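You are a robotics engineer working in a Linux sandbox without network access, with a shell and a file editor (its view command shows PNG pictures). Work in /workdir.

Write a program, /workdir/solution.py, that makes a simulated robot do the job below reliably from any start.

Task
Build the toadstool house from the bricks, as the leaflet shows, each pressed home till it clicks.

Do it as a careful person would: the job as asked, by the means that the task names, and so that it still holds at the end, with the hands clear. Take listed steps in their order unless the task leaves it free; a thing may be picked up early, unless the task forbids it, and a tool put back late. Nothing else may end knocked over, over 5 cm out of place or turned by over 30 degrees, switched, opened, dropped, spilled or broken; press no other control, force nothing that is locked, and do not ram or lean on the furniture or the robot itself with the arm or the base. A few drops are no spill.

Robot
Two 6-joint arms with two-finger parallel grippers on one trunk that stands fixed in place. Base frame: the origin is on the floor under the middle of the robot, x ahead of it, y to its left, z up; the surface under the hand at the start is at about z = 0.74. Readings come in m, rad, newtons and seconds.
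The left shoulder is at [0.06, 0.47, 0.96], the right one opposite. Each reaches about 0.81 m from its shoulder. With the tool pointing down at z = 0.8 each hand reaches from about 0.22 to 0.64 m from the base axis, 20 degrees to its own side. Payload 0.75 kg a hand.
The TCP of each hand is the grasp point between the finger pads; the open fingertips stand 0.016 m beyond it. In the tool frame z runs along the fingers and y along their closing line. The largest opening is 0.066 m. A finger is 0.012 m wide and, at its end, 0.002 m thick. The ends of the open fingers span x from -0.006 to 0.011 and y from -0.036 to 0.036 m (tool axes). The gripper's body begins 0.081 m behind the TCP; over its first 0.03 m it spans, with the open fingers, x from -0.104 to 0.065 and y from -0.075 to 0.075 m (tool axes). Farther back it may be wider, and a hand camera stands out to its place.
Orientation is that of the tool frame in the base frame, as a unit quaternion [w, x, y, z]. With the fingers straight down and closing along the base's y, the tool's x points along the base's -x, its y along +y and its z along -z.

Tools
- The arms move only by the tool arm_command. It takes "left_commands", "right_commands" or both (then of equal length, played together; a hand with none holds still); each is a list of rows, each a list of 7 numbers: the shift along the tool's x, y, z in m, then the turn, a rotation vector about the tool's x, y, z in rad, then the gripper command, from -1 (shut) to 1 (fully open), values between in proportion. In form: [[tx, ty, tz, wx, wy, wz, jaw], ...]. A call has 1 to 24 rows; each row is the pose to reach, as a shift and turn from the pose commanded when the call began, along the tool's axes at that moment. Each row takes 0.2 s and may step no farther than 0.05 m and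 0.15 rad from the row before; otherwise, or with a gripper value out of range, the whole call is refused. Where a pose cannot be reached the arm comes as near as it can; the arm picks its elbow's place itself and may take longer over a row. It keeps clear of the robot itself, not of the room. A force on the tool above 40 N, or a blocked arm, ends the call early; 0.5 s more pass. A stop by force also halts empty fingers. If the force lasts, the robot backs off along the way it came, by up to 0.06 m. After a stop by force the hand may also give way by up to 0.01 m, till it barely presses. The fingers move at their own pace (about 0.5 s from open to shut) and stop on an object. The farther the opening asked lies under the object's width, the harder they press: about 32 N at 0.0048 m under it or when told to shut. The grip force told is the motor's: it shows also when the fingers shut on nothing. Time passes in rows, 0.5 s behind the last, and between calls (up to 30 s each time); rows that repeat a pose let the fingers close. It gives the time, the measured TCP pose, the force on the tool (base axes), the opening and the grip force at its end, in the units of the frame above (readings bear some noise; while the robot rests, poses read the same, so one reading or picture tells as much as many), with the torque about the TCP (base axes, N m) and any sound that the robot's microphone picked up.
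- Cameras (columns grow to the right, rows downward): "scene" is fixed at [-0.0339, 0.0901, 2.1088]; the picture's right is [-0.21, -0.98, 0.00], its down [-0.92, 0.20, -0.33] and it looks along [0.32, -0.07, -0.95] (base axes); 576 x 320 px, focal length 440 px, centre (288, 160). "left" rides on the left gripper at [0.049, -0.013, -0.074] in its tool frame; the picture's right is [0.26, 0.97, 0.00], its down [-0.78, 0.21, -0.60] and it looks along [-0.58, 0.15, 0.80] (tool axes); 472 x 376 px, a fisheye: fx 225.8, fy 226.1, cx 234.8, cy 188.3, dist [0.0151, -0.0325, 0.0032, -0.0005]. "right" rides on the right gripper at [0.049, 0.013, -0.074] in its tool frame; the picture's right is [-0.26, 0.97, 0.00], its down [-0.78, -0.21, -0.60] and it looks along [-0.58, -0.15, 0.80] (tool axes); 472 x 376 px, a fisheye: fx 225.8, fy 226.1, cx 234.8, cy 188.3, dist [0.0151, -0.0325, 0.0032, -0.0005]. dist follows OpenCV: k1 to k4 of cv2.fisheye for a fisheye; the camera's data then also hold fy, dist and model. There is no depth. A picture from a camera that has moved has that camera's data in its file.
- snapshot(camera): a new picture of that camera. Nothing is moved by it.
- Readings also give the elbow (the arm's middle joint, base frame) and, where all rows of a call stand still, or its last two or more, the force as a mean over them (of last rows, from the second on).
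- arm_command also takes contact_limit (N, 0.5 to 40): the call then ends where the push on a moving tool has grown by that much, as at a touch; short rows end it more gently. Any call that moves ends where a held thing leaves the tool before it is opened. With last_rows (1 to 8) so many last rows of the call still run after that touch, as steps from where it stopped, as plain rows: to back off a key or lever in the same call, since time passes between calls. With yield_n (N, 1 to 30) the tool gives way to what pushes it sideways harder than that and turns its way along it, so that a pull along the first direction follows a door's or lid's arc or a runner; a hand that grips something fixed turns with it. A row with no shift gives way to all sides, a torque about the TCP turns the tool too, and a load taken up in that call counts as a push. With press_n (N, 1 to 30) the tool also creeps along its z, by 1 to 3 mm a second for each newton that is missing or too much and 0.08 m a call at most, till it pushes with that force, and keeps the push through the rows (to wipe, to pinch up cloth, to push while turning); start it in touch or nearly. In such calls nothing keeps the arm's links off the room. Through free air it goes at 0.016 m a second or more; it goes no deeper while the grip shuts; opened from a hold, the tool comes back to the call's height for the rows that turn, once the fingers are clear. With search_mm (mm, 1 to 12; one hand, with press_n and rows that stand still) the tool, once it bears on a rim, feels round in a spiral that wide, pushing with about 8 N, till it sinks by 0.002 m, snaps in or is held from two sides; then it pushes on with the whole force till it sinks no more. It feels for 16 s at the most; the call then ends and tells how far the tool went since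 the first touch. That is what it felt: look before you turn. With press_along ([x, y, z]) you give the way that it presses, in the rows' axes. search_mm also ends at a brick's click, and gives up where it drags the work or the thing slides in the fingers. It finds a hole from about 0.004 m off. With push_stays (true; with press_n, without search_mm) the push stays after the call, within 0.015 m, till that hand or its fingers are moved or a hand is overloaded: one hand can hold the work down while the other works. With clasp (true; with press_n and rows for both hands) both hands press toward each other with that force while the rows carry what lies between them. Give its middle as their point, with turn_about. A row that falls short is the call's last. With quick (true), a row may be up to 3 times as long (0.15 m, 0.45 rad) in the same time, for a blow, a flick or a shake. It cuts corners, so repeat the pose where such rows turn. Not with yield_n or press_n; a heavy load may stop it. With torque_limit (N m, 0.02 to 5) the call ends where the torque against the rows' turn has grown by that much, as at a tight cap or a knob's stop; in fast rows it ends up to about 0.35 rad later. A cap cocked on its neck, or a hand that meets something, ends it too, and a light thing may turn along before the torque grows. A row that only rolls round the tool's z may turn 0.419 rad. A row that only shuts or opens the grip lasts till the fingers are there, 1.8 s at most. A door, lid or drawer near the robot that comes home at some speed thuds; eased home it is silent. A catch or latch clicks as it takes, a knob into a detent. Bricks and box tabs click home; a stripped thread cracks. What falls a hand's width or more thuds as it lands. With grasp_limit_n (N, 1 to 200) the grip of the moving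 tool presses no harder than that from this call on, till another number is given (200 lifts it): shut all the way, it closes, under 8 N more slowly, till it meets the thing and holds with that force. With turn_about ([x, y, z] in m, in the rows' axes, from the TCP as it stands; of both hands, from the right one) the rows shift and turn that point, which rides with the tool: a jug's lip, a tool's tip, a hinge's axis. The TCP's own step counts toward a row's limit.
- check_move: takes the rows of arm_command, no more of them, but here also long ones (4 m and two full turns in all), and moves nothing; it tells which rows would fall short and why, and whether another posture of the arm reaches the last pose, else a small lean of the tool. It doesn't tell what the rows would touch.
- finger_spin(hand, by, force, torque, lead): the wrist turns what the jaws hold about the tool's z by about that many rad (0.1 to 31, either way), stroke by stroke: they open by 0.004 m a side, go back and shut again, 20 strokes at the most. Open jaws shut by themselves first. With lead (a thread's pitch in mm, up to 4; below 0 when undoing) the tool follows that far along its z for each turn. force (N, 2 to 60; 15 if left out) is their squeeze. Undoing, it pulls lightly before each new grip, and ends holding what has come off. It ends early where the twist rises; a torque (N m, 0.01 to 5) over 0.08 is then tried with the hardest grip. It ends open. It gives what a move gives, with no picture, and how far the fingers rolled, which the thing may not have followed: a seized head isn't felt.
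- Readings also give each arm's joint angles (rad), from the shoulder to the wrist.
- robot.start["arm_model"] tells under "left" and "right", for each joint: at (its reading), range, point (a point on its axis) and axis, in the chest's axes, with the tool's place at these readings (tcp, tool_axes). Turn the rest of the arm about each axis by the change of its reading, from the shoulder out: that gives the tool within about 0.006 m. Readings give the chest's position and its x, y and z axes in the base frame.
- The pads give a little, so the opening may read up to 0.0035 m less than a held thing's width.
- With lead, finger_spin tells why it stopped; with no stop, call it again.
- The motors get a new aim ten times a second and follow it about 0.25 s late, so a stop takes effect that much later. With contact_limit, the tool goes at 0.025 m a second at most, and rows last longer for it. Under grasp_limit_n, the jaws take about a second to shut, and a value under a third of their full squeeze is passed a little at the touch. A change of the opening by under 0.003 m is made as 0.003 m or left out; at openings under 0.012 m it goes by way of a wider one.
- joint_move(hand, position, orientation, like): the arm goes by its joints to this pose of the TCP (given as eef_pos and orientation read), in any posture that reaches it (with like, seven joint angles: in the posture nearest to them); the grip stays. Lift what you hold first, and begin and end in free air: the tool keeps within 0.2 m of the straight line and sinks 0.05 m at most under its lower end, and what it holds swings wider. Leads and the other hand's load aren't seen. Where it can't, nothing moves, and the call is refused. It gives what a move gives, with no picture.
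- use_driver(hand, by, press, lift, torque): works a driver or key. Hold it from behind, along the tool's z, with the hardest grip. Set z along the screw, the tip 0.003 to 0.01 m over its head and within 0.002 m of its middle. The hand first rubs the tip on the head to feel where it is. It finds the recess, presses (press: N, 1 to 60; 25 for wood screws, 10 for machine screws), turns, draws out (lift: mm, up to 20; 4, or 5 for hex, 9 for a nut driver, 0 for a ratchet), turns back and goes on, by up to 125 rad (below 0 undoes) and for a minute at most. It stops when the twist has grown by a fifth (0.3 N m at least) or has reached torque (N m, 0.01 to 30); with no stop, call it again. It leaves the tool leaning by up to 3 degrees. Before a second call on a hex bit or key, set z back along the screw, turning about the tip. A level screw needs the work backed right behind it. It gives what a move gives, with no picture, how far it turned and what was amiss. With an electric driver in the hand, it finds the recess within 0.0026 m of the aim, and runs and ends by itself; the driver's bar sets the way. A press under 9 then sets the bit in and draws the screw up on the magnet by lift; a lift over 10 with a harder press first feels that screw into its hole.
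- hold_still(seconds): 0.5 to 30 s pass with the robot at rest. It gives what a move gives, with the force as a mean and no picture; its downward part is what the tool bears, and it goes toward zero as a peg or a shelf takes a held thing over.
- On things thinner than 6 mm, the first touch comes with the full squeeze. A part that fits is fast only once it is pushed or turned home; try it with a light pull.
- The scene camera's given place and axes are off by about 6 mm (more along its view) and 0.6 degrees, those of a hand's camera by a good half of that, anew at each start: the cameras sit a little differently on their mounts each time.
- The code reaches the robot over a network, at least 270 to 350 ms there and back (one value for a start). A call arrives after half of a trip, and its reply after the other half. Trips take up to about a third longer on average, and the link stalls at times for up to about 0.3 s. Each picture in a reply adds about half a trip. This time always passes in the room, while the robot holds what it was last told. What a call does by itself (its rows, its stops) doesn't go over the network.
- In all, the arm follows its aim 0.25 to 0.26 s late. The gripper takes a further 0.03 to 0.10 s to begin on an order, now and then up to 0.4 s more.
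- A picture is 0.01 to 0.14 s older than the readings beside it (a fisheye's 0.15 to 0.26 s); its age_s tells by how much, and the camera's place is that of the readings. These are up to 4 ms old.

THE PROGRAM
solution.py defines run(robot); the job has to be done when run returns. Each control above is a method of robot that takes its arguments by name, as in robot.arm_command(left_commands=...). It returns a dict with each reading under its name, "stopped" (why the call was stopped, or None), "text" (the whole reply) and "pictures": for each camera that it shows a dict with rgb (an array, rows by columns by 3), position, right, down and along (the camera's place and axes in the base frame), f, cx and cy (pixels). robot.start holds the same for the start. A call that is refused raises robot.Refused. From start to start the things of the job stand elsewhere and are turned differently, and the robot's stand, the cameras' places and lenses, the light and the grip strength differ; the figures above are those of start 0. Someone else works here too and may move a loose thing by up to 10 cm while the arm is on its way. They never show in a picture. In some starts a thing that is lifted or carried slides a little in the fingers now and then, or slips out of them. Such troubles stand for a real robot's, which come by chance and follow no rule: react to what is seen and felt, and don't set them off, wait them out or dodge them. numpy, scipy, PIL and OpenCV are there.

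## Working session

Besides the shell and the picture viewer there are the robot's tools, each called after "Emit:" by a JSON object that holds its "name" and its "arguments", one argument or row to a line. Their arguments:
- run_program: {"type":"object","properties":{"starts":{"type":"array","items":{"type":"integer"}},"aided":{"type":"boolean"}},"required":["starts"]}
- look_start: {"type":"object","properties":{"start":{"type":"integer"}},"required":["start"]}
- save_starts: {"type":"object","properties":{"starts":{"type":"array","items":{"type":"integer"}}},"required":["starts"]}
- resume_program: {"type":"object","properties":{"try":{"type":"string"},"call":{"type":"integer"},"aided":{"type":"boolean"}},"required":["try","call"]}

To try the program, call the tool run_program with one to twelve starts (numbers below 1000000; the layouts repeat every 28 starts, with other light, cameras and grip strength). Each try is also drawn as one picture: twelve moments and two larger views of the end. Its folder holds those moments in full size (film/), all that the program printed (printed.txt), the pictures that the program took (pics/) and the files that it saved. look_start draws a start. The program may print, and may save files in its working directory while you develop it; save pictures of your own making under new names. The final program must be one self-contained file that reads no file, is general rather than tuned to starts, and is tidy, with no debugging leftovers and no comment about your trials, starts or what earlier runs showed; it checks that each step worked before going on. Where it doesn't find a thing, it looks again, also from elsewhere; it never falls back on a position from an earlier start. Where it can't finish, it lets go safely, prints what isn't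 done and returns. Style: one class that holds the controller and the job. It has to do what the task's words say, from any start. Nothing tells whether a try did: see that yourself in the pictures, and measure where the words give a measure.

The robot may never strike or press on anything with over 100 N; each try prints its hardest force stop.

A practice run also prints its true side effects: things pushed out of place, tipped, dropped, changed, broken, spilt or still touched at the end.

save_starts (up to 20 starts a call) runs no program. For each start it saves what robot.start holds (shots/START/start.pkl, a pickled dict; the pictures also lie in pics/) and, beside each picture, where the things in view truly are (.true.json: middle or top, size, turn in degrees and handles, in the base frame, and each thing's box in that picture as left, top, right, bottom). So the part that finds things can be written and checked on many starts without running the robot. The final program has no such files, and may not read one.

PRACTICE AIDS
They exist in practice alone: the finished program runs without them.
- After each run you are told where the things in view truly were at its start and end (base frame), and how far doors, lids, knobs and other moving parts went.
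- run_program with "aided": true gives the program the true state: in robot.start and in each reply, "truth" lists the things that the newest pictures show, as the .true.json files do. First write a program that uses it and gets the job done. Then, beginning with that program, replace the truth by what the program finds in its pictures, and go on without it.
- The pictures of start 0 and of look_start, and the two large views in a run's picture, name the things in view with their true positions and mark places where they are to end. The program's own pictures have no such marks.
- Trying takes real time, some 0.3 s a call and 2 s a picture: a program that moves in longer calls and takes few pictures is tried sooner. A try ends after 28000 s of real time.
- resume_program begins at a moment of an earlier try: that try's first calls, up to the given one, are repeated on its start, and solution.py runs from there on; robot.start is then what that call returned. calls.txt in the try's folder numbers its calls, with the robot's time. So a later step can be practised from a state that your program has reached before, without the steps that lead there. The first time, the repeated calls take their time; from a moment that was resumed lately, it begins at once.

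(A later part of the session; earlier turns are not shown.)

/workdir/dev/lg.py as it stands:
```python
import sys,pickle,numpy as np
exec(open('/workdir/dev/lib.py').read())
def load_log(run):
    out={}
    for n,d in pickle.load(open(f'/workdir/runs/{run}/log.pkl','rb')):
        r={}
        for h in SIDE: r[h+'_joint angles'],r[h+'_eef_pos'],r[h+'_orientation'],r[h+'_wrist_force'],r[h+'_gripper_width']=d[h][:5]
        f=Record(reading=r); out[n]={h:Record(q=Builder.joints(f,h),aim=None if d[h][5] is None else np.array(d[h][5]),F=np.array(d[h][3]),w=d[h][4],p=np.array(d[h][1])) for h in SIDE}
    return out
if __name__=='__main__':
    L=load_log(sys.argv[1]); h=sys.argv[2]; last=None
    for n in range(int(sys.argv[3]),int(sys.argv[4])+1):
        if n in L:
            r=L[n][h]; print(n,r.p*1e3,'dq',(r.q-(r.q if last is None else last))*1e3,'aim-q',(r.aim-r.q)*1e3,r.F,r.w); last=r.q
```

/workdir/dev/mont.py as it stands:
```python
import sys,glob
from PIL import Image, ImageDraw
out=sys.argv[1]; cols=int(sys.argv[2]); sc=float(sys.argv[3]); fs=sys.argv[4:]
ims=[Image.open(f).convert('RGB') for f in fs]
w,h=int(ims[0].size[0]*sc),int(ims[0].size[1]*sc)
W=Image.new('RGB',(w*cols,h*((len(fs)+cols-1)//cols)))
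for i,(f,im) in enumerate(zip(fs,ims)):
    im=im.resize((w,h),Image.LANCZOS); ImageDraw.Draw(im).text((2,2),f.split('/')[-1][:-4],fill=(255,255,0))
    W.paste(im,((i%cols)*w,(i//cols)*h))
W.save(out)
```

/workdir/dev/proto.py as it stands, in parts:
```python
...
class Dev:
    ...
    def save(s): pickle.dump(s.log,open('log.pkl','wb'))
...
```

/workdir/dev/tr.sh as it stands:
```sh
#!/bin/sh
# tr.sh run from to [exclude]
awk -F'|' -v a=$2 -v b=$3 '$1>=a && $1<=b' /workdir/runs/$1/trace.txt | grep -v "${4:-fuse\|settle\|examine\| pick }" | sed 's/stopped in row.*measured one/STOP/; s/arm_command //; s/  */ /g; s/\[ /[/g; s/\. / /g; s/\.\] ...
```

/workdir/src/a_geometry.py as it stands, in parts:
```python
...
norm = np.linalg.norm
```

```bash
cd /workdir; cat dev/pic.py; python dev/pic.py 016_start11 39 50; ls runs/016_start11/pics | head -30 | tr '\n' ' '
```

```text
"""pic.py run call [call...] -> montage of the pictures taken at these calls"""
import sys,glob,subprocess
run=sys.argv[1]; snaps=[int(l.split()[0]) for l in open(f'runs/{run}/calls.txt') if 'snapshot' in l]
pics=[p for p in sorted(glob.glob(f'runs/{run}/pics/*.png'),key=lambda p:int(p.split('/')[-1].split('_')[0])) if not p.split('/')[-1].startswith('000_')]
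def of(c): return pics[max(i for i,s in enumerate(snaps) if s<=c)]
if __name__=='__main__':
    print(len(snaps),len(pics),[of(int(c)).split('/')[-1] for c in sys.argv[2:]])
    subprocess.run(['python','dev/mont.py','/tmp/m.png','3','1.0']+[of(int(c)) for c in sys.argv[2:]])
111 111 ['051_left.png', '065_left.png']
000_left.json 000_left.png 000_right.json 000_right.png 000_scene.json 000_scene.png 003_left.json 003_left.png 006_left.json 006_left.png 009_right.json 009_right.png 012_right.json 012_right.png 016_scene.json 016_scene.png 019_left.json 019_left.png 021_left.json 021_left.png 024_left.json 024_left.png 027_left.json 027_left.png 029_left.json 029_left.png 032_left.json 032_left.png 036_right.json 036_right.png 
```

```bash
cd /workdir; ls runs/016_start11/pics/*.png | sed -n 10,22p | tr '\n' ' '; grep snapshot runs/016_start11/calls.txt | sed -n 8,18p | tr '\n' ';'; cat dev/mont.py
```

```text
runs/016_start11/pics/021_left.png runs/016_start11/pics/024_left.png runs/016_start11/pics/027_left.png runs/016_start11/pics/029_left.png runs/016_start11/pics/032_left.png runs/016_start11/pics/036_right.png runs/016_start11/pics/038_right.png runs/016_start11/pics/041_right.png runs/016_start11/pics/045_left.png runs/016_start11/pics/048_scene.png runs/016_start11/pics/051_left.png runs/016_start11/pics/062_scene.png runs/016_start11/pics/065_left.png 19 31.0 s snapshot;21 35.5 s snapshot;23 39.5 s snapshot;25 42.3 s snapshot;28 50.2 s snapshot;30 53.5 s snapshot;32 57.5 s snapshot;35 66.7 s snapshot;37 70.6 s snapshot;39 77.3 s snapshot;48 92.3 s snapshot;import sys,glob
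from PIL import Image, ImageDraw
out=sys.argv[1]; cols=int(sys.argv[2]); sc=float(sys.argv[3]); fs=sys.argv[4:]
ims=[Image.open(f).convert('RGB') for f in fs]
w,h=int(ims[0].size[0]*sc),int(ims[0].size[1]*sc)
W=Image.new('RGB',(w*cols,h*((len(fs)+cols-1)//cols)))
for i,(f,im) in enumerate(zip(fs,ims)):
    im=im.resize((w,h),Image.LANCZOS); ImageDraw.Draw(im).text((2,2),f.split('/')[-1][:-4],fill=(255,255,0))
    W.paste(im,((i%cols)*w,(i//cols)*h))
W.save(out)
```

```bash
cd /workdir; P=runs/016_start11/pics; python dev/mont.py /tmp/m.png 3 1.0 $P/051_left.png $P/065_left.png $P/062_scene.png
```

```text
(no output)
```

View /tmp/m.png

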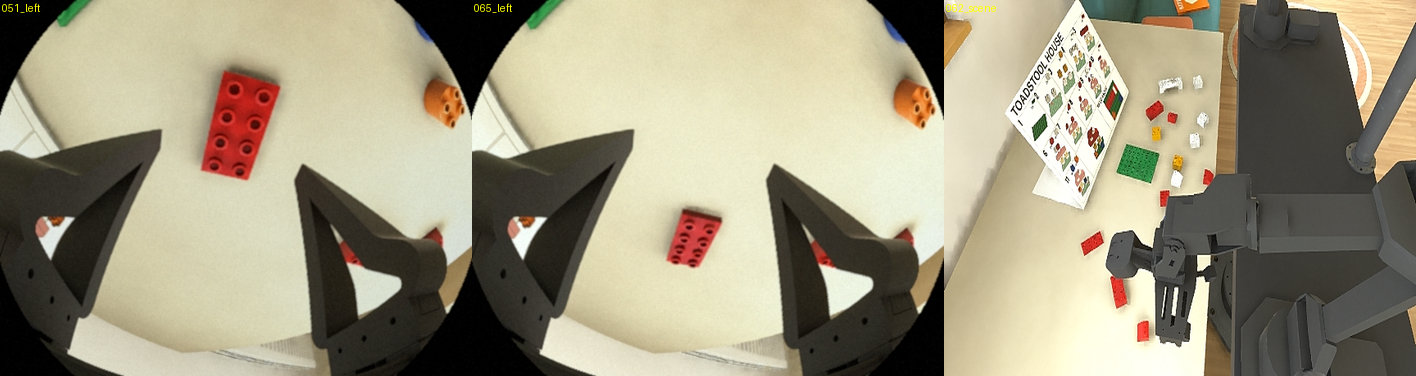

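```bash
cd /workdir; W=170 dev/tr.sh 016_start21 600 652 'examine\|settle\|press\|pick\|fuse [^g]'; echo ...;  W=170 dev/tr.sh 016_start21 660 720 'examine\|settle\|press\|pick\|fuse [^g]'; python dev/pic.py 016_start12 86 96 102
```

```text
601| fuse green base [1.2 0.1 1.6 -0.3 -0.1 0.2] chi 7.9 match 0.55 col 0.80 n 1631
604| gripped 30.4
615| gripped 30.599999999999998
619| held [0 0.1 -0.6 0 0 0.1] match 0.59 0.78 0.79 tilted by [-0 0 -0 0.1 -0 -0 ]
619| fuse green base [-0.4 0 0 -0.2 -0.2 0.2] chi 1.3 match 0.72 col 0.96 n 700
621| held [0 0 -0 0 0 0] match 0.78 0.78 0.78 tilted by [-0 0.1 0.1 0.1 0.1 -0 ]
621| fuse green base [0.2 -0.3 0.6 -0.1 -0.1 -0.1] chi 1.3 match 0.81 col 0.98 n 773
630| TRY 7 [0.1 3.5 9.5 3.9 4.8 0.6] [-10.7, 8.2, 5.6]
631| ** None click
633| ** None pop
636| fuse green base [-0.2 -0 0.3 -0.7 -0.6 -0.2] chi 18.7 match 0.72 col 0.98 n 982
636| seat [-0 0 0 -0 -0 -0] match 0.49 col 1.00 n 159
636| STEP 13 red slope 1043.2 
636| BRING red slope [339.3 -284.4] right 0.0 0.0 [336 16] 0.25
643| gripped 30.700000000000003
...
664| fuse green base [0 -0 0.6 -0.5 -0.8 -0 ] chi 7.2 match 0.64 col 0.91 n 887
111 111 ['109_left.png', '120_left.png', '127_left.png']
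```

View /tmp/m.png

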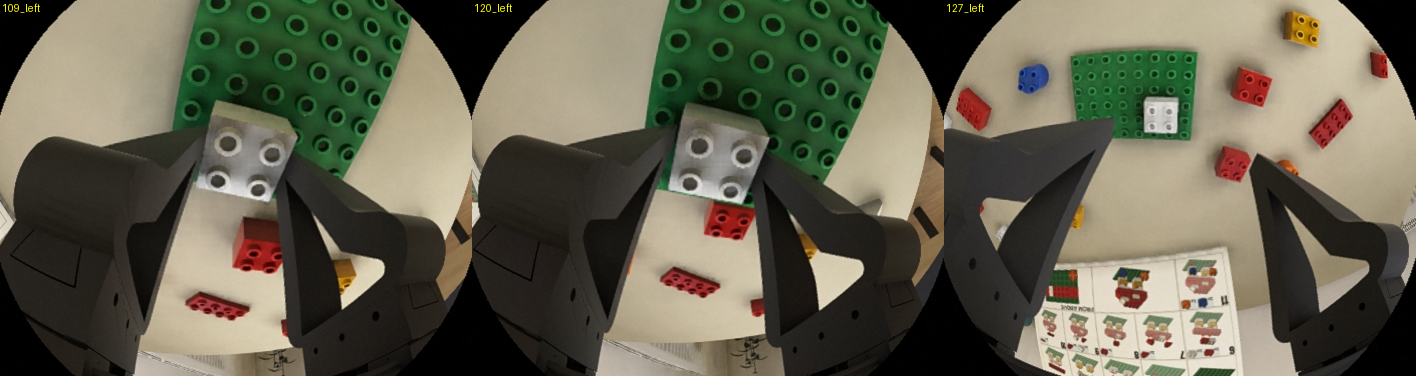

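```bash
cd /workdir; python dev/lg.py 016_start12 left 88 101; sed -n 90,99p runs/016_start12/calls.txt | tr '\n' ';'; cat runs/016_start12/printed.txt | head; python dev/lg.py 016_start12 left 125 140 | awk '{print $1,$NF}' | tr '\n' ';'
```

```text
88 [495.2 165.5 771.9] dq [0. 0. 0. 0. 0. 0.] aim-q [ -0.3 -10.9  -4.3   0.2   5.6  -0.7] [ 3.1 -0.7  1. ] 0.0308
89 [494.  165.5 771.5] dq [-0.2  0.7 -0.  -2.6  4.8 -0.4] aim-q [  0.1 -11.3  -4.2  -1.7   2.7  -0.3] [-3.6  3.3  1.5] 0.0308
90 [494.2 165.6 769.8] dq [ 0.4  2.3  1.9 -0.9 -6.5  0.8] aim-q [-0.6  8.4 -6.1  1.1  4.1 -1.5] [-3.8  2.4  8.4] 0.0308
91 [493.7 166.6 766.7] dq [-1.   5.8  0.4  5.7 -2.4 -0.3] aim-q [ 0.8 14.6 10.6  5.7  0.5 -0.4] [ 7.8 -6.3 18.9] 0.0308
92 [493.6 166.5 766.8] dq [-0.3 -1.3  2.1  0.  -2.  -0.8] aim-q [  0.1 -22.9  -6.4   0.2  -0.4   0.1] [ 3.4 -2.8  3.9] 0.0308
93 [493.6 166.3 765.8] dq [-0.2  0.1  3.3 -0.2 -5.9  0.8] aim-q [  0.1 -24.4  -7.5   0.5   3.6  -1.5] [ 6.2 -3.8  0. ] 0.0325
94 [492.2 167.  767.5] dq [-0.2 -2.8 -0.7 -0.1 11.9 -0.1] aim-q [  0.3 -51.2  -7.5   0.6   1.6  -1.4] [ 6.6 -5.1 -4.3] 0.0348
95 [492.6 167.1 802.1] dq [  0.9 -58.6 -13.7   1.   73.   -1.3] aim-q [ -0.5 -54.4 -10.4  -0.4   2.5  -0. ] [ 0.9 -0.3 -5.6] 0.0355
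97 [493.  167.  802.6] dq [ 0.1 -1.2  0.2  0.4 -1.2  0.3] aim-q [ -0.2 -23.   -4.5  -0.1  -1.1  -1. ] [ 6.2 -4.6 -0.2] 0.0355
98 [491.8 167.8 831.7] dq [ -0.1 -44.2 -20.7   2.1  71.3  -4.1] aim-q [ -0.1 -50.6 -18.3  -2.3   9.5   3.2] [-0.7 -0.2 -5.7] 0.0355
99 [300.  461.  998.5] dq [  601.5 -1124.1   968.9    -3.5   145.3  1600.8] aim-q [  0.4 -26.4   0.3  -0.6   6.2   1.8] [ 7.9 -0.1  1. ] 0.0655
101 [483.6 173.5 899.3] dq [-598.9  998.8 -975.9   -0.1  -25.8    1.3] aim-q [ -3.3  -6.6 -15.1  -0.1   1.9  -0.3] [-10.3   7.8  -1.1] 0.0655
90 177.6 s arm_command;91 179.1 s arm_command;92 180.4 s arm_command;93 181.9 s arm_command;94 183.3 s arm_command;95 185.3 s arm_command;96 185.7 s snapshot;97 187.1 s arm_command;98 189.0 s arm_command;99 192.7 s arm_command;With 1 of 17 bricks built in: the house isn't where it was
While pressing: the left arm was stopped: stopped in row 3 (left hand): the force on the tool passed its limit at 40 N (the readings are from after the stop); the commanded pose is now the measured one
The house is built.
126 0.0306;128 0.0306;129 0.0306;130 0.0306;131 0.0306;132 0.0346;133 0.0346;134 0.0416;136 0.0655;138 0.0477;139 0.0477;140 0.0304;
```

```bash
cd /workdir; cat > dev/tries.py <<'E'
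import sys,re,glob,numpy as np
def nums(s): return [np.array(m.replace(',',' ').split(),float) for m in re.findall(r'\[([-\d\., e]+)\]',s)]
rows=[]
for f in sorted(sum((glob.glob(f'runs/{p}*/trace.txt') for p in sys.argv[2:]),[])):
    n=0;cur=None;thumb=False;step='';last=None;att=0
    for l in open(f):
        w=l.split()
        if len(w)<2: continue
        if w[1]=='STEP': step=' '.join(w[2:5]); n=0; att=0
        if w[1]=='FINAL': step='final'
        if w[1]=='held': n=0
        if w[1]=='THUMB': thumb=True
        if w[1]=='settle': n+=1; last=nums(l)
        if w[1]=='TRY':
            cur=dict(run=f.split('/')[1],call=int(w[0][:-1]),step=step,att=att,thumb=thumb,n=n,last=last,e=nums(l)[0]/10,F=[np.linalg.norm(nums(l)[1]).round().astype(int).item()],z=[round(float(nums(l)[0][2])/10,1)],click=None,stop=False); rows.append(cur); thumb=False; att+=1; n=0
        if w[1]=='press' and cur: cur['z'].append(round(float(nums(l)[0][2])/10,1)); cur['F'].append(int(round(np.linalg.norm(nums(l)[1]))))
        if w[1]=='**' and cur and int(w[0][:-1])-cur['call']<=len(cur['z'])+1:
            if 'click' in l and cur['click'] is None: cur['click']=int(w[0][:-1])-cur['call']
            if 'stopped' in l: cur['stop']=True
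np.set_printoptions(precision=1,suppress=True)
for r in rows:
    if r['step']!='final' and (sys.argv[1]=='all' or (sys.argv[1]=='bad' and (r['click'] is None or r['stop']))): print(r['run'][9:],r['call'],r['step'],'T' if r['thumb'] else r['att'],'n',r['n'],r['last'][0][:2],'->',r['e'][[0,1,3,4,5]],r['F'],r['z'],r['click'],'STOP'*r['stop'])
R=[r for r in rows if not r['thumb']]
d=np.array([np.hypot(*r['e'][:2]) for r in R]); ok=np.array([r['click'] is not None for r in R])
print([(b,int(m.sum()),int(ok[m].sum())) for a,b in zip([0,.3,.5,.7,.9,1.2,1.6],[.3,.5,.7,.9,1.2,1.6,9]) for m in [(d>=a)&(d<b)]])
print('first try ok',np.mean([r['click'] is not None for r in R if r['att']==0]).round(2),'settles',np.bincount([r['n'] for r in R]),'stops',sum(r['stop'] for r in R),'thumbs',sum(r['thumb'] and r['step']!='final' for r in rows),'thumb clicks',sum(r['thumb'] and r['click'] is not None for r in rows))
if sys.argv[1]=='force':
    for run in sorted({r['run'] for r in R}): print(run[9:],' '.join('%s:%s'%(r['step'].split()[0],('T' if r['thumb'] else '')+str(r['F'][min(r['click'],len(r['F'])-1)])+'/%d'%r['click']) for r in rows if r['run']==run and r['click'] is not None))
E
python dev/tries.py force 016; python dev/tries.py bad 016 | awk '!($1==26 && $2>380) && !($1==3 && $2>420 && $2<498)' | cut -c1-170
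```

```text
[(0.3, 36, 35), (0.5, 47, 41), (0.7, 41, 37), (0.9, 15, 11), (1.2, 23, 12), (1.6, 7, 2), (9, 31, 4)]
first try ok 0.79 settles [ 2 17 34 28 28 18 12  7 54] stops 9 thumbs 13 thumb clicks 2
0 1:18/1 2:13/1 3:20/1 4:25/3 5:27/2 6:31/3 7:21/2 8:18/1 9:19/1 10:25/3 11:23/2 12:25/2 13:18/1 14:26/2 15:28/3 16:27/3 17:24/2
11 1:19/1 2:19/1 3:17/1 4:25/3 5:T24/2 6:30/4 7:25/2 8:16/1 9:28/2 10:13/1 11:22/2 12:26/2 13:18/1 14:21/1 15:17/2 16:15/1 17:17/1
12 1:21/1 2:14/1 3:20/1 4:19/1 5:26/2 6:28/2 7:34/4 8:20/1 9:18/1 10:16/1 11:23/1 12:15/1 13:19/1 14:17/1 15:21/2 16:14/1 17:14/1
18 1:15/1 2:26/2 3:15/1 4:13/1 5:15/1 6:33/4 7:31/3 8:29/2 9:29/3 10:16/1 11:30/3 12:28/2 13:18/1 14:29/2 15:25/2 16:13/1 17:26/3
2 1:18/1 2:19/1 3:33/6 4:20/1 5:17/1 6:24/2 7:20/2 8:17/1 9:15/1 10:22/1 11:28/2 12:21/1 13:20/1 14:27/4 15:29/3 16:22/2
21 1:22/2 2:15/1 3:28/2 4:23/2 5:18/1 6:27/3 7:35/4 8:20/1 9:23/1 10:23/1 11:20/1 12:23/1 13:18/1 13:23/3 14:22/1 15:21/4 16:27/3 17:13/1
26 1:15/1 2:21/2 3:14/1 4:T20/1 5:29/4 6:33/3 7:23/2 8:20/1 9:21/4
3 1:18/1 2:16/1 3:18/1 4:14/1 5:12/1 6:27/2 7:19/2 8:18/2 9:13/1 11:22/2 12:18/1 13:24/1 14:19/1 15:31/3 16:19/1 17:17/1
7 1:16/1 2:17/1 3:26/2 4:19/1 5:25/3 6:19/2 7:26/2 8:21/1 9:15/1 10:20/1 11:25/2 12:21/1 13:17/1 14:17/1 15:25/2 16:26/2 17:15/1
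0 150 4 yellow 2x2 0 n 7 [-0.3 -0.1] -> [-0.   0.6  0.2  0.3 -0.1] [11, 19, 24, 32, 31, 36] [3.7, 3.4, 3.4, 3.4, 3.4, 3.3] None 
0 365 10 red slope 0 n 7 [-0.1 -0.1] -> [ 0.5 -0.7  0.  -0.1 -0.1] [20, 18, 28, 31, 30] [3.6, 3.7, 3.5, 3.4, 3.4] None STOP
0 417 11 red slope 0 n 8 [-0.3 -0.6] -> [-0.5  0.6 -0.   0.2  0.3] [12, 20, 25] [4.0, 3.8, 3.9] None 
11 73 1 white 2x2 0 n 2 [0.2 0.1] -> [ 0.3 -1.3 -0.3 -0.1  0.3] [13, 22, 22] [4.5, 4.2, 4.2] None 
11 173 4 yellow 2x2 0 n 2 [ 0.3 -0.1] -> [-0.2  1.1  0.1 -0.1 -0. ] [12, 22, 24, 33, 31, 35] [3.4, 3.4, 2.9, 2.8, 2.7, 2.6] None 
11 227 5 white arch 0 n 3 [-0.2 -0.1] -> [-0.8  1.4  0.2  0.2 -0.1] [11, 18, 25, 28, 31, 36] [4.4, 3.2, 2.5, 2.2, 2.1, 1.8] None 
11 248 5 white arch T n 4 [0.5 0.5] -> [ 0.4  0.7 -0.2 -0.3  0.1] [12, 22, 23, 28, 31] [1.9, 1.5, 1.5, 1.5, 1.5] None STOP
11 264 5 white arch T n 3 [-0.1  0.1] -> [-0.5  1.5  0.2  0.1  0.1] [11, 23, 21, 31, 37] [2.8, 2.5, 2.3, 2.1, 1.9] None 
11 304 6 red 2x4 0 n 2 [-0.1  0.5] -> [ 0.1 -1.1 -0.4 -0.1  0.1] [14, 18, 26] [4.4, 4.3, 3.8] None 
11 311 6 red 2x4 1 n 2 [-0.1  0.1] -> [ 0.1  0.5 -0.   0.5  0.1] [12, 17, 22, 30] [3.4, 2.5, 0.2, -0.2] 4 STOP
11 382 8 white 2x2 0 n 3 [0.  0.1] -> [ 0.5 -1.1 -0.5 -0.   0. ] [11, 22, 24] [4.5, 4.4, 4.3] None 
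12 221 5 white arch 0 n 3 [-0.2 -0.1] -> [ 0.3  1.6  0.7 -0.3 -0. ] [12, 16, 23] [4.7, 4.4, 4.1] None 
18 259 6 red 2x4 0 n 3 [-0.1  0.2] -> [-0.2 -0.3  0.1 -0.   0.3] [11, 17, 27, 32, 34, 35] [3.5, 3.5, 3.4, 3.3, 3.3, 3.3] None 
18 549 14 white slope 0 n 2 [-0.1 -0.4] -> [-0.2  1.1 -0.3  0.1  0. ] [11, 18, 25, 32, 29, 32] [3.6, 3.5, 3.4, 3.4, 2.5, 0.8] None 
18 565 14 white slope T n 1 [-0.  -0.4] -> [-0.6  1.1 -0.2  0.1  0.1] [15, 16, 29, 25, 33] [3.2, 3.3, 3.2, 3.3, 3.3] None STOP
18 580 14 white slope T n 2 [ 0.2 -0.1] -> [-0.1  0.3 -0.   0.1  0.1] [10, 24, 28, 31, 30] [3.2, 3.1, 3.2, 3.1, 3.2] None STOP
18 595 14 white slope T n 2 [-0.2 -0.8] -> [-0.4  1.   0.3  0.2  0.2] [11, 22, 28, 33, 37] [3.0, 3.0, 3.0, 3.1, 3.1] None 
2 131 3 yellow 2x2 0 n 6 [-0.   0.1] -> [-0.2 -0.2 -0.7  0.4  0.2] [13, 20, 23, 32, 34, 33] [3.8, 3.6, 3.4, 3.3, 3.3, 3.3] 6 STOP
2 211 5 white arch 0 n 8 [-0.7  0.2] -> [ 0.2  0.8  0.5  0.  -0.2] [12, 22, 26] [4.1, 3.8, 3.6] None 
2 217 5 white arch 1 n 1 [-0.  -0.5] -> [-0.3  0.2  0.4  0.2 -0.1] [13, 22, 21] [4.0, 3.9, 3.6] None 
2 474 14 white slope 0 n 5 [-0.3 -0.1] -> [-0.   0.5  1.3 -0.4 -0.2] [15, 20, 28] [4.3, 4.2, 4.1] None 
2 482 14 white slope 1 n 3 [-0.1 -0.1] -> [-0.1 -0.1  1.9 -0.7 -0.6] [9, 16, 25, 27] [2.1, 0.7, 0.5, -0.2] 4 STOP
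2 569 17 blue round 0 n 8 [0.3 0.1] -> [ 0.2 -0.5 -0.2 -0.   0.1] [9, 18, 25, 22] [2.8, 2.8, 2.4, -2.9] None 
2 587 17 blue round T n 4 [0.4 0.7] -> [-0.1 -1.3 -0.4 -0.   0.1] [5, 21] [-1.5, -5.5] None STOP
21 137 2 white 2x2 0 n 8 [-0.9  0.1] -> [-0.5 -0.3 -0.3  0.  -0.1] [14, 20, 25] [4.0, 3.8, 3.5] None 
21 210 4 yellow 2x2 0 n 8 [ 0.2 -0.7] -> [-1.2  1.6  0.5  0.1 -0.1] [12, 22, 20, 23, 38] [3.4, 3.3, 3.2, 2.9, 2.6] None 
21 227 4 yellow 2x2 1 n 8 [-0.1 -0.5] -> [-0.8  0.8  0.2  0.5 -0.2] [11, 22, 23, 27, 32] [3.2, 2.9, 2.8, 2.6, 2.6] None STOP
21 247 4 yellow 2x2 T n 5 [-0.7  0.2] -> [-1.   1.8  0.8  0.2 -0.1] [8, 16, 24, 31, 30] [3.2, 2.3, -0.8, -0.9, -0.7] None STOP
21 263 4 yellow 2x2 T n 3 [-0.1  0.1] -> [-0.6  1.2  0.4  0.3 -0.2] [11, 22, 22] [3.8, 3.6, 3.8] None 
21 276 4 yellow 2x2 T n 3 [ 0.3 -0.4] -> [-0.3  0.5  0.1 -0.  -0. ] [13, 18, 23] [3.8, 3.7, 3.7] None 
21 286 4 yellow 2x2 5 n 0 [ 0.3 -0.4] -> [-0.2 -1.4 -0.1 -0.2 -0.2] [12, 22, 21, 30, 36] [3.1, 2.9, 2.8, 2.5, 2.3] None 
21 376 6 red 2x4 0 n 5 [-0.1  0.1] -> [ 0.7 -0.9 -0.5  0.1  0.3] [17, 23, 22] [4.7, 4.5, 4.3] None 
21 402 6 red 2x4 T n 3 [0.2 0.5] -> [-0.8 -0.3 -0.   0.3  0. ] [8, 17, 20, 30] [0.1, -0.1, -0.1, -0.4] None STOP
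21 544 10 red slope 0 n 5 [0.  0.3] -> [ 0.1 -0.4 -0.4 -0.2  0.2] [20, 22, 21] [4.0, 4.0, 4.0] None 
21 749 13 red slope 0 n 2 [-0.2 -0.2] -> [ 0.6 -0.1 -0.3 -0.1  0.1] [17, 18, 21, 27] [3.6, 3.6, 3.4, 3.4] 1 STOP
21 807 15 red flat 0 n 2 [-0.1  0.2] -> [-0.4  0.7 -0.3  0.1  0.1] [10, 22, 22, 21] [3.5, 2.7, 2.5, -0.2] 4 STOP
26 113 2 white 2x2 0 n 6 [-0.3 -0. ] -> [-0.6  1.6  0.1  0.5 -0.2] [16, 17, 28] [4.3, 4.0, 4.1] None 
26 138 3 yellow 2x2 0 n 2 [-0.4  0. ] -> [ 0.2 -1.3 -0.4 -0.1  0.1] [14, 19, 29] [4.1, 4.1, 4.0] None 
26 184 4 yellow 2x2 0 n 2 [-0.1  0. ] -> [-0.2  1.1  0.5  0.2  0.1] [15, 22, 28] [4.1, 3.9, 3.9] None 
26 190 4 yellow 2x2 1 n 1 [-0.2  0.2] -> [-0.3  0.3  0.6  0.4 -0.1] [13, 18, 28] [3.8, 3.9, 3.5] None 
26 360 9 red 2x2 0 n 3 [-0.2  0.3] -> [-0.3  1.2  0.6  0.2 -0.1] [12, 24, 20, 28, 32] [3.7, 3.5, 3.4, 3.0, 3.0] None STOP
26 377 9 red 2x2 1 n 8 [ 1.3 -1. ] -> [-1.2  6.2  1.9  1.1  0.1] [13, 14, 12] [18.6, 18.6, 18.5] None 
3 377 9 red 2x2 0 n 8 [-0.6  0.1] -> [ 0.2 -0.3 -0.5  0.2  0. ] [12, 14, 19, 29] [3.5, 3.3, 3.2, 2.9] None STOP
3 386 9 red 2x2 1 n 2 [-0.   0.1] -> [-3.8  3.4  0.5  2.1  0.1] [14, 14, 17] [18.1, 18.3, 18.0] None 
3 393 9 red 2x2 2 n 2 [ 0.  -0.1] -> [-3.5  2.6  0.6  3.3  0.1] [17, 12, 21] [17.9, 17.9, 17.8] None 
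3 407 9 red 2x2 3 n 8 [-0.1  0.6] -> [-2.8  3.4  1.1  3.7 -0.1] [14, 13, 15] [17.8, 17.9, 17.8] None 
3 415 9 red 2x2 4 n 3 [0.2 0.3] -> [-3.2  2.9  1.5  4.4 -0.3] [11, 14, 20] [17.9, 18.0, 17.8] None 
3 546 10 red slope 0 n 2 [ 0.1 -0.1] -> [-0.3  0.   0.2  0.2  0.4] [7] [-0.5] None 
3 679 15 red flat 0 n 3 [-0.4  0.1] -> [-1.1  0.5 -0.1  0.3 -0. ] [15, 17, 22] [4.0, 3.8, 3.6] None 
7 99 2 white 2x2 0 n 2 [ 0.  -0.5] -> [ 0.2  0.8  0.2 -0.1 -0.1] [14, 23, 22] [3.8, 3.8, 3.8] None 
7 124 3 yellow 2x2 0 n 2 [ 0.2 -0.1] -> [-0.4 -0.8 -0.2  0.1 -0.2] [16, 20, 24] [3.9, 3.9, 3.7] None 
7 137 3 yellow 2x2 1 n 8 [-0.1  0.1] -> [-0.5 -1.1 -0.1  0.2 -0.3] [13, 21, 21] [3.9, 4.0, 3.8] None 
7 220 5 white arch 0 n 2 [-0.1 -0.1] -> [ 0.5  1.1  0.6 -0.3  0.2] [14, 22, 27] [5.0, 4.7, 4.7] None 
7 234 5 white arch 1 n 8 [-1.4  1.3] -> [ 0.1  2.1  0.8 -0.5  0.1] [13, 20, 26] [5.1, 4.7, 4.3] None 
7 248 5 white arch 2 n 8 [-0.8  1. ] -> [ 1.3  2.2  0.9 -0.7  0.3] [14, 22, 24] [4.7, 4.7, 4.8] None 
7 285 6 red 2x4 0 n 2 [-0.3 -0.1] -> [-0.3 -0.9 -0.1  0.1 -0.1] [16, 21, 29] [4.2, 4.2, 3.9] None 
7 453 11 red slope T n 1 [ 0.1 -0.6] -> [-0.4  0.1 -0.1  0.1  0. ] [14, 23, 24, 27] [-0.6, -0.7, -0.7, -0.6] None STOP
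7 632 17 blue round 0 n 8 [-0.1 -0.3] -> [ 0.1 -0.5 -0.2  0.2  0.3] [13, 17, 24, 30] [3.4, 3.1, 3.1, 2.9] None 
[(0.3, 36, 35), (0.5, 47, 41), (0.7, 41, 37), (0.9, 15, 11), (1.2, 23, 12), (1.6, 7, 2), (9, 31, 4)]
first try ok 0.79 settles [ 2 17 34 28 28 18 12  7 54] stops 9 thumbs 13 thumb clicks 2
```

```bash
cd /workdir; W=170 dev/tr.sh 016_start2 560 650 'examine\|settle\|pick\|fuse'; python dev/pic.py 016_start2 560 579 600
```

```text
560| held [0 -0 0 -0 -0 -0] match 0.54 0.57 0.56 tilted by [-0.4 0.1 0.4 0.1 -0.3 0.1]
569| TRY 7 [2.1 -4.5 27.5 -1.9 -0 0.6] [-1.2, 1.6, 8.7]
570| press 13 [1.2 -12.9 27.5 -7.8 -5.1 6.1] [7.2, -3.8, 15.8]
571| press 19 [-1 -24.3 24.2 -11.9 -7.5 10.6] [8.6, -6.3, 22.5]
572| press 25 [-13.4 -82.9 -29.4 -24.4 -14.4 28.7] [6.4, -6.7, 20.4]
574| held [-4.2 -0.3 -1 0.1 -12.5 -0.3] match 0.20 0.20 0.40 tilted by [0 0 0 0 0 0]
574| sunk [-0.6 -26.4 0 99.9 -12.5 22.1]
578| seat [-0 0 1.2 -0 -0 -0 ] match 0.19 col 0.97 n 128
586| THUMB blue round [-2.1 2.1 23.4] 2.36 0.0201
587| TRY 7 [-1.2 -13.3 -15.2 -4.4 -0.2 1 ] [-1.7, 2.9, 4.3]
588| press 13 [9.8 -62.3 -54.6 -22.3 -15.2 16.9] [7.2, -5.4, 18.8]
589| thumbed False -5.3346169517879405
590| ** STOP None
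590| MISHAP the left arm was stopped: STOP 
590| FINAL False None
597| THUMB red flat [5 0 10.6] 3.14 0.0135
598| TRY 7 [7.3 0.1 -7.5 -0.8 0.9 -0.6] [-4.2, 4.0, 4.9]
599| press 13 [8.5 2.6 -8.5 0 0.9 -0.8] [2.9, -3.7, 18.8]
600| press 19 [7.9 0.6 -9.7 -0.2 1.3 -0 ] [0.2, -0.7, 21.2]
601| press 25 [9.5 -0.1 -10.3 1.5 0.5 -0.3] [11.4, -11.2, 33.0]
602| thumbed False -9.105642750917298e-05
609| THUMB red flat [-11 0 10.6] 3.14 0.0135
610| TRY 7 [1.1 -0.4 -9.1 -2.9 3.7 0.2] [0.9, -0.5, 9.0]
611| press 13 [0.7 -0.8 -10.2 -0.9 2.7 0.1] [3.5, -4.8, 18.7]
612| press 19 [1.9 -2.3 -11.1 -1.1 2.7 0 ] [6.2, -5.4, 25.2]
613| press 25 [1.6 -2.9 -11.5 -0.7 2.6 0.9] [6.2, -6.9, 29.6]
614| ** STOP None
614| thumbed False -0.6883859678858961
624| THUMB orange round [-2.1 -2.1 23.4] -2.36 0.0201
625| TRY 7 [2.8 6.7 -6.4 4.6 -2.2 5.6] [-3.6, 2.6, 6.6]
626| press 13 [9.3 9.3 -11.2 2.6 -7.7 0.7] [3.3, -3.3, 13.2]
627| press 19 [18.1 23.9 -14.4 5.3 -9.5 -2.4] [6.1, -4.0, 19.2]
628| press 25 [20.1 28 -14.3 5.4 -9.8 -5.8] [7.5, -5.8, 25.7]
629| press 31 [23.4 35.7 -15.1 7 -11.4 -6.6] [6.9, -5.6, 31.9]
630| press 34 [23.9 39.4 -14.7 8.1 -11.5 -8 ] [9.0, -6.9, 32.8]
631| thumbed False -1.0077534037563618
640| THUMB blue round [-2.1 2.1 23.4] 2.36 0.0201
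641| TRY 7 [-0.5 -13.7 -37.5 -3 2.4 -5.5] [-1.6, 3.1, 2.0]
641| thumbed False -3.750232506414486
106 106 ['614_left.png', '633_left.png', '649_left.png']
```

View /tmp/m.png

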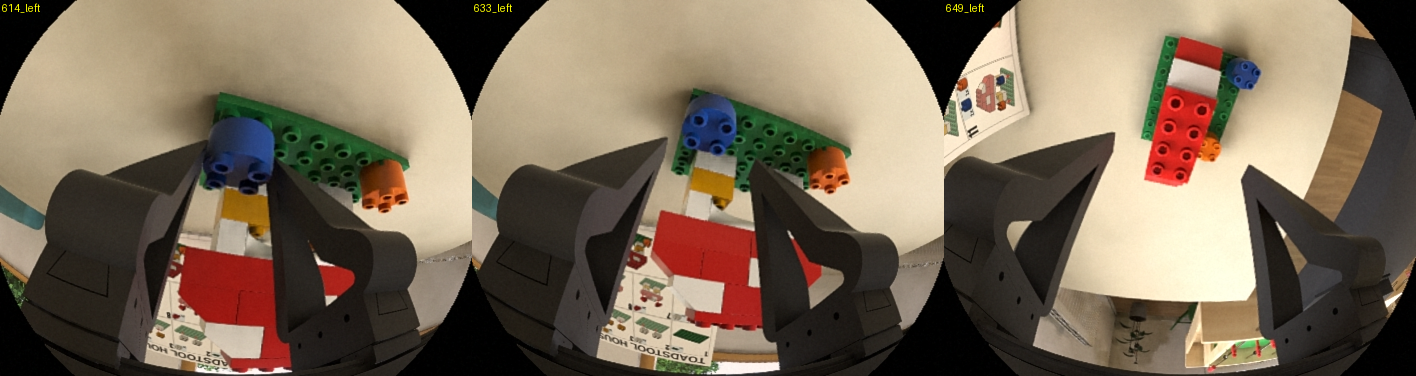

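```bash
cd /workdir; ls runs/016_start2 | grep -v ck_ | tr '\n' ' '; ls runs/016_start2/film | tr '\n' ' '; ls runs/016_start2/pics | tail -12 | tr '\n' ' '; P=runs/016_start2/pics; python - <<'E'
from PIL import Image
import glob
P=sorted(glob.glob('/workdir/runs/016_start2/pics/*.png'))
fs=[p for p in P if p.split('/')[-1][:3] in ('614','633')]+P[-1:]
W=Image.new('RGB',(1500,600))
for i,f in enumerate(fs):
    W.paste(Image.open(f).crop((170,70,295,220)).resize((500,600),Image.BICUBIC),(500*i,0))
W.save('/tmp/m.png'); print(fs)
E
```

```text
calls.txt film film.png log.pkl pics printed.txt solution.py trace.txt 00_0s.png 01_30s.png 02_86s.png 03_128s.png 04_175s.png 05_275s.png 06_383s.png 07_587s.png 08_687s.png 09_806s.png 10_994s.png 11_1128s.png 633_left.json 633_left.png 636_left.json 636_left.png 649_left.json 649_left.png 662_left.json 662_left.png 675_left.json 675_left.png 693_left.json 693_left.png ['/workdir/runs/016_start2/pics/614_left.png', '/workdir/runs/016_start2/pics/633_left.png', '/workdir/runs/016_start2/pics/693_left.png']
```

View /tmp/m.png

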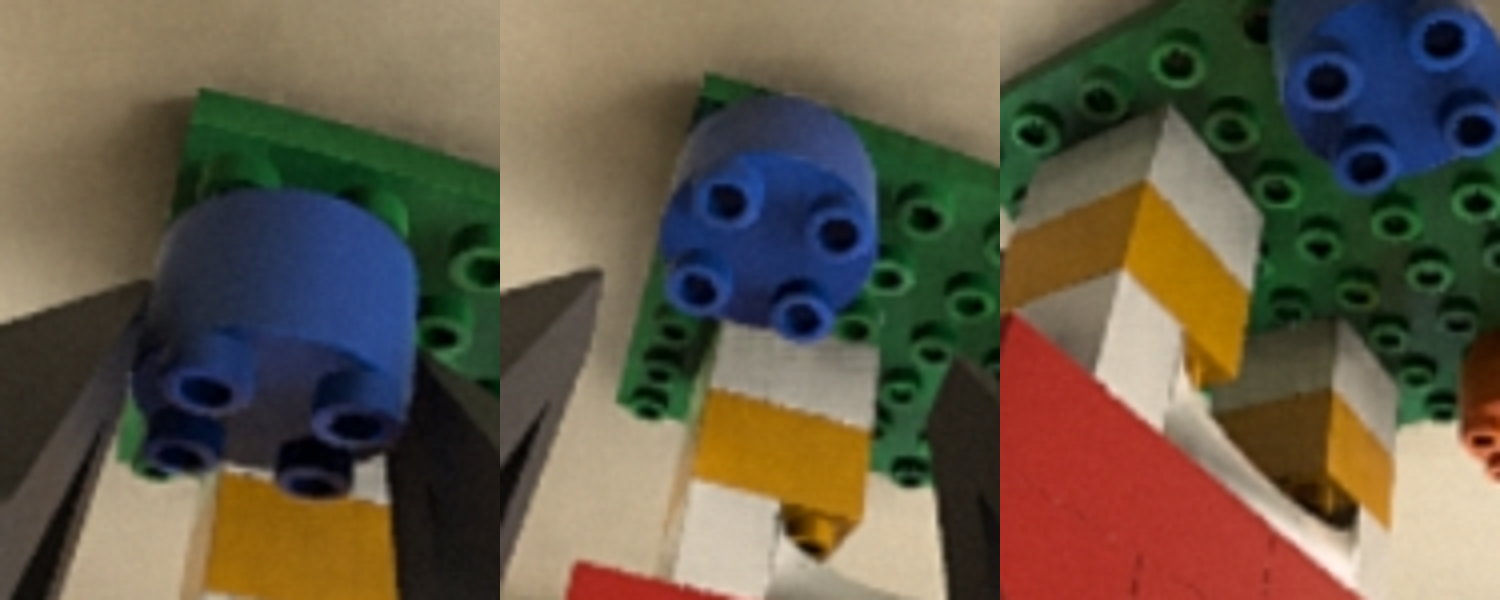

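View /workdir/runs/016_start2/film.png

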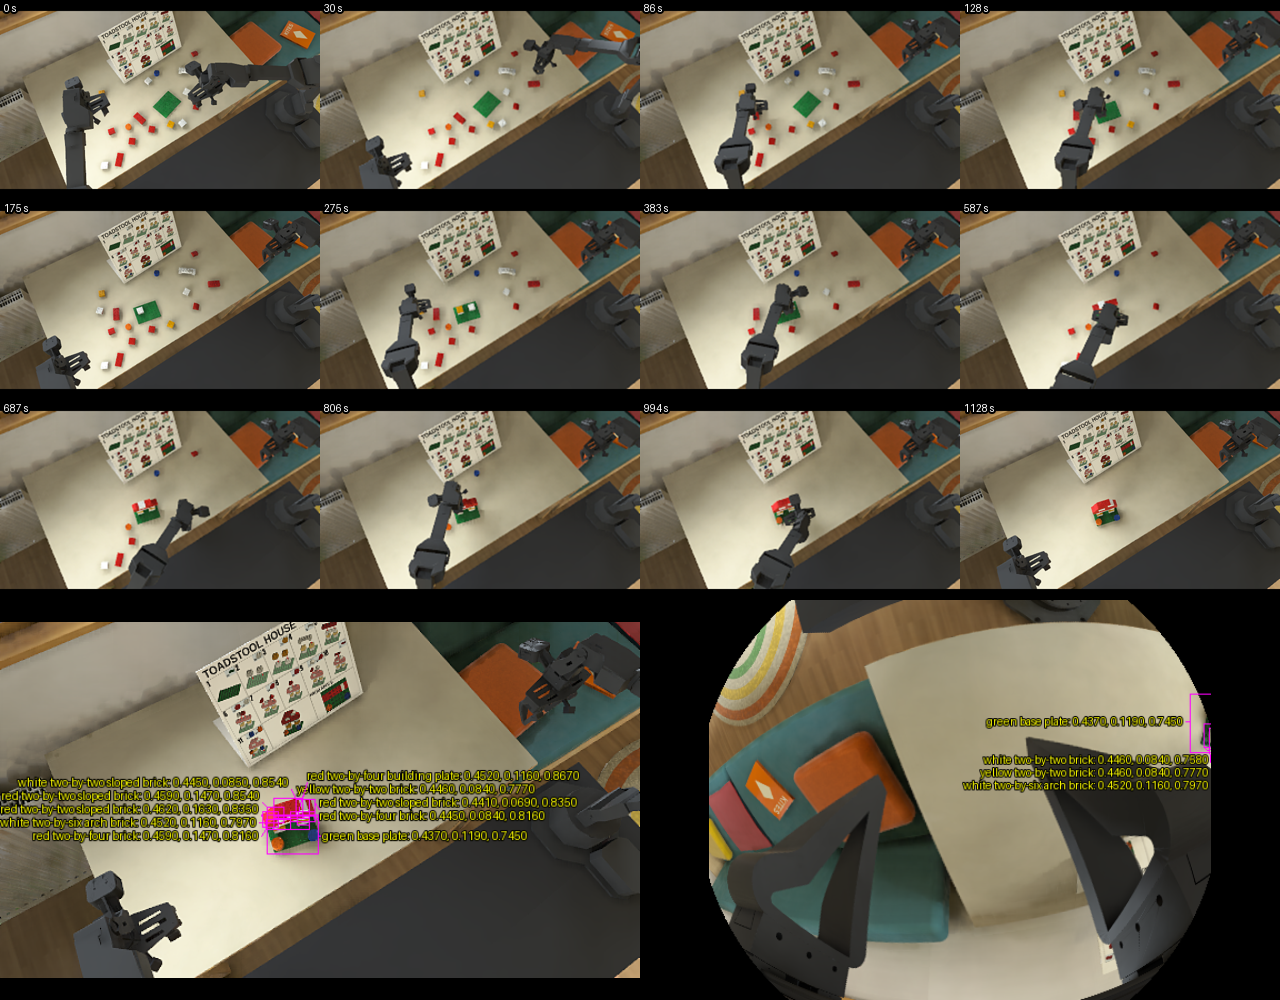

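```bash
cd /workdir; for s in 0 3 7 11 12 18 21; do echo "== $s"; awk '/STEP 16/{p=1} /FINAL/{p=0} p' runs/016_start$s/trace.txt | grep 'TRY\|press\|seat\|\*\*\|sunk\|LIFT' | sed 's/arm_command None//; s/  */ /g; s/\[ /[/g; s/\. / /g; s/\.\]/]/g' | cut -c1-80 | awk '{printf "%s ; ", $0} END{print ""}' | sed 's/[0-9]*| //g'; done; W=120 dev/tr.sh 016_start3 536 552 'fuse\|examine\|pick'
```

```text
== 0
TRY 7 [6.9 6.5 17.6 -0.3 -0.7 6.5] [-3.1, -7.8, 8.5] ; press 13 [-0.6 29.1 -8.3 9.7 -7.7 -3 ] [4.1, 1.3, 15.4] ; press 19 [-1.3 30.7 -8.2 10.5 -10.6 -7.9] [4.8, 1.6, 24.0] ; ** click ; press 25 [1.4 44.6 -16.3 16.4 -18 -16.6] [6.7, 4.0, 25.8] ; seat [-0 0 -0.6 -0 -0 -0 ] match 0.72 col 0.98 n 110 ; TRY 7 [1.1 4 22.7 2.3 3 -4 ] [-3.4, -2.7, 8.8] ; press 13 [4.1 -21.6 -5.6 -5.5 7.9 -14.1] [1.1, 0.1, 12.7] ; ** click ; press 19 [4.4 -21.3 -9 -3.7 9.9 -15.5] [2.1, 2.7, 23.4] ; seat [-0 0 -0.6 -0 0 -0 ] match 0.58 col 0.99 n 104 ; 
== 3
TRY 7 [1.5 9.1 19.6 0.5 -2.5 2.8] [-2.8, 1.7, 8.1] ; ** click ; press 13 [-11.6 42 -16.8 22.6 -9.2 -10.7] [2.8, -7.7, 16.8] ; seat [-0 0 -0.3 -0 -0 -0 ] match 0.70 col 1.00 n 111 ; TRY 7 [2.5 -1.6 22.3 0.5 0.2 1.6] [-2.6, 4.5, 8.9] ; ** click ; press 13 [16.1 -19.2 -9.4 -7.8 1.2 -7.2] [5.9, -5.7, 14.8] ; seat [-0 -0 -0.2 -0 -0 0 ] match 0.71 col 0.99 n 122 ; 
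== 7
TRY 7 [-1.4 1 25.6 6.7 -3.4 -1.5] [-3.5, 2.7, 8.9] ; press 13 [-5 30.1 -3.5 15.5 8.6 12.3] [4.9, 0.8, 15.7] ; ** click ; press 19 [-7.6 29.5 -6.8 14.3 12.8 15.5] [0.0, 1.7, 25.7] ; seat [0 0 -0.1 -0 0 -0 ] match 0.60 col 0.93 n 122 ; TRY 7 [1.3 -5 33.6 -1.6 1.8 2.9] [-5.6, 7.1, 9.9] ; press 13 [-0.7 -15.1 31.3 -7.6 -6 13.5] [5.8, -4.0, 15.9] ; press 19 [-1.1 -21.5 31.5 -11.3 -8.4 14.7] [6.5, -4.1, 22.8] ; press 25 [0.5 -28.6 29.1 -14.4 -13.3 22.1] [7.1, -3.4, 29.1] ; sunk [9.5 -11.5 35.7 -13.9 -14.1 22.9] ; TRY 7 [6.1 -5 26.8 -11.2 -0.5 -0.9] [-4.0, 5.3, 7.7] ; ** click ; press 13 [2.6 -25.6 -3.6 -20.3 -4.9 6.4] [4.0, -3.5, 14.5] ; seat [-0 0 -0 -0 -0 0] match 0.62 col 0.95 n 126 ; 
== 11
TRY 7 [3.5 3.4 23.1 3.1 -2.4 -2.2] [-3.8, 1.7, 9.5] ; ** click ; press 13 [-3.1 17.6 -8 8.4 -4.2 -8.4] [3.3, -1.8, 14.3] ; seat [0 -0 -0.5 0 0 -0 ] match 0.65 col 0.94 n 111 ; TRY 7 [-3.5 1.9 27.2 -5 -1.6 1.1] [-3.3, 3.5, 8.7] ; ** click ; press 13 [-4.1 -10.2 -4.9 -8.1 5.7 -7 ] [-0.3, 0.4, 17.3] ; seat [-0 -0 0 0 -0 -0] match 0.54 col 1.00 n 130 ; 
== 12
TRY 7 [0.2 6.1 20.6 3 -2.4 -2.6] [-7.8, 3.8, 8.7] ; ** click ; press 13 [18.7 25.7 -8.4 5.8 -14.2 -14.3] [-0.4, -1.9, 13.8] ; seat [-0 -0 -0.4 -0 -0 0 ] match 0.73 col 0.99 n 110 ; TRY 7 [-2.5 -1.2 16.3 -1.1 1.7 -1.8] [-5.4, 7.0, 9.3] ; ** click ; press 13 [-9.1 -18 -10.8 -6.5 -0.7 4.9] [2.9, -3.2, 13.3] ; seat [0 0 -0 -0 -0 -0] match 0.61 col 0.95 n 126 ; 
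== 18
TRY 7 [2.5 4.6 20.3 -2.2 -2 -2 ] [-0.8, 0.4, 6.2] ; ** click ; press 13 [4.4 34.1 -8.5 3.1 -8.3 -11.5] [2.2, 1.5, 13.2] ; seat [0 -0 -0.3 0 0 0 ] match 0.65 col 0.99 n 99 ; TRY 7 [7.7 9.2 20.8 4.2 -3.4 0.7] [-4.8, -2.1, 8.4] ; press 13 [14.5 -12.8 -9.3 -1.1 -9 7.1] [2.1, 1.7, 11.9] ; press 19 [15.7 -12.9 -9.6 -0.5 -9.4 9.5] [4.7, 2.9, 20.8] ; ** click ; press 25 [20.1 -21.4 -18.4 0.6 -13.9 16 ] [9.0, 5.5, 24.0] ; seat [-0 0 -0.5 -0 -0 0 ] match 0.60 col 1.00 n 91 ; 
== 21
TRY 7 [-0.1 2.2 22.7 -2 -0.9 -3 ] [-4.1, 1.1, 9.2] ; press 13 [1.3 29.8 -7.6 5.2 -5.5 -9.8] [5.9, -3.0, 14.2] ; press 19 [1.1 30.5 -8.6 4.9 -5.9 -11.6] [5.5, -1.7, 19.0] ; ** click ; press 25 [1.7 34.4 -11.7 5.7 -8 -15.4] [10.3, -2.3, 24.8] ; seat [0 -0 -0.4 0 0 -0 ] match 0.74 col 1.00 n 111 ; TRY 7 [0.2 -3.5 17.8 2.2 -0.6 4.1] [-2.7, 3.1, 8.2] ; ** click ; press 13 [9.6 -27.9 -14.5 -1.5 -7.9 14.5] [4.6, -1.0, 12.6] ; seat [-0 0 -0.2 -0 -0 0 ] match 0.67 col 0.99 n 102 ; 
537| gripped 30.599999999999998
542| held [0.3 0.2 0.2 -0 0 0 ] match 0.48 0.79 0.80 tilted by [0 -0.1 -0.2 -0.2 -0.6 -0 ]
544| held [-0 0 0 0 0 -0] match 0.79 0.79 0.81 tilted by [-0.2 -0 -0.2 -0.1 0.1 0 ]
544| settle [-0.8 -0.5 0 -0.3 0.1 -0.4] [0.9 0.2 0.3] [-2.9 -53.1 7.7 -3.1 -7.1 1.7]
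545| settle [0.1 -0.1 0 -0.2 -0.1 -0.4] [0 0.2 0.2] [0.4 -11.1 -10.2 -2 0.3 -1 ]
546| ** None click
546| TRY 7 [-2.6 0.3 -4.6 2.1 1.8 3.6] [-2.0, 3.0, 6.4]
550| seat [0 0 0.1 -0 0 -0 ] match 0.78 col 1.00 n 125
550| STEP 11 red slope 921.0 
550| BRING red slope [361 -74.7] left 0.2 0.0 [288 148] 0.24
```

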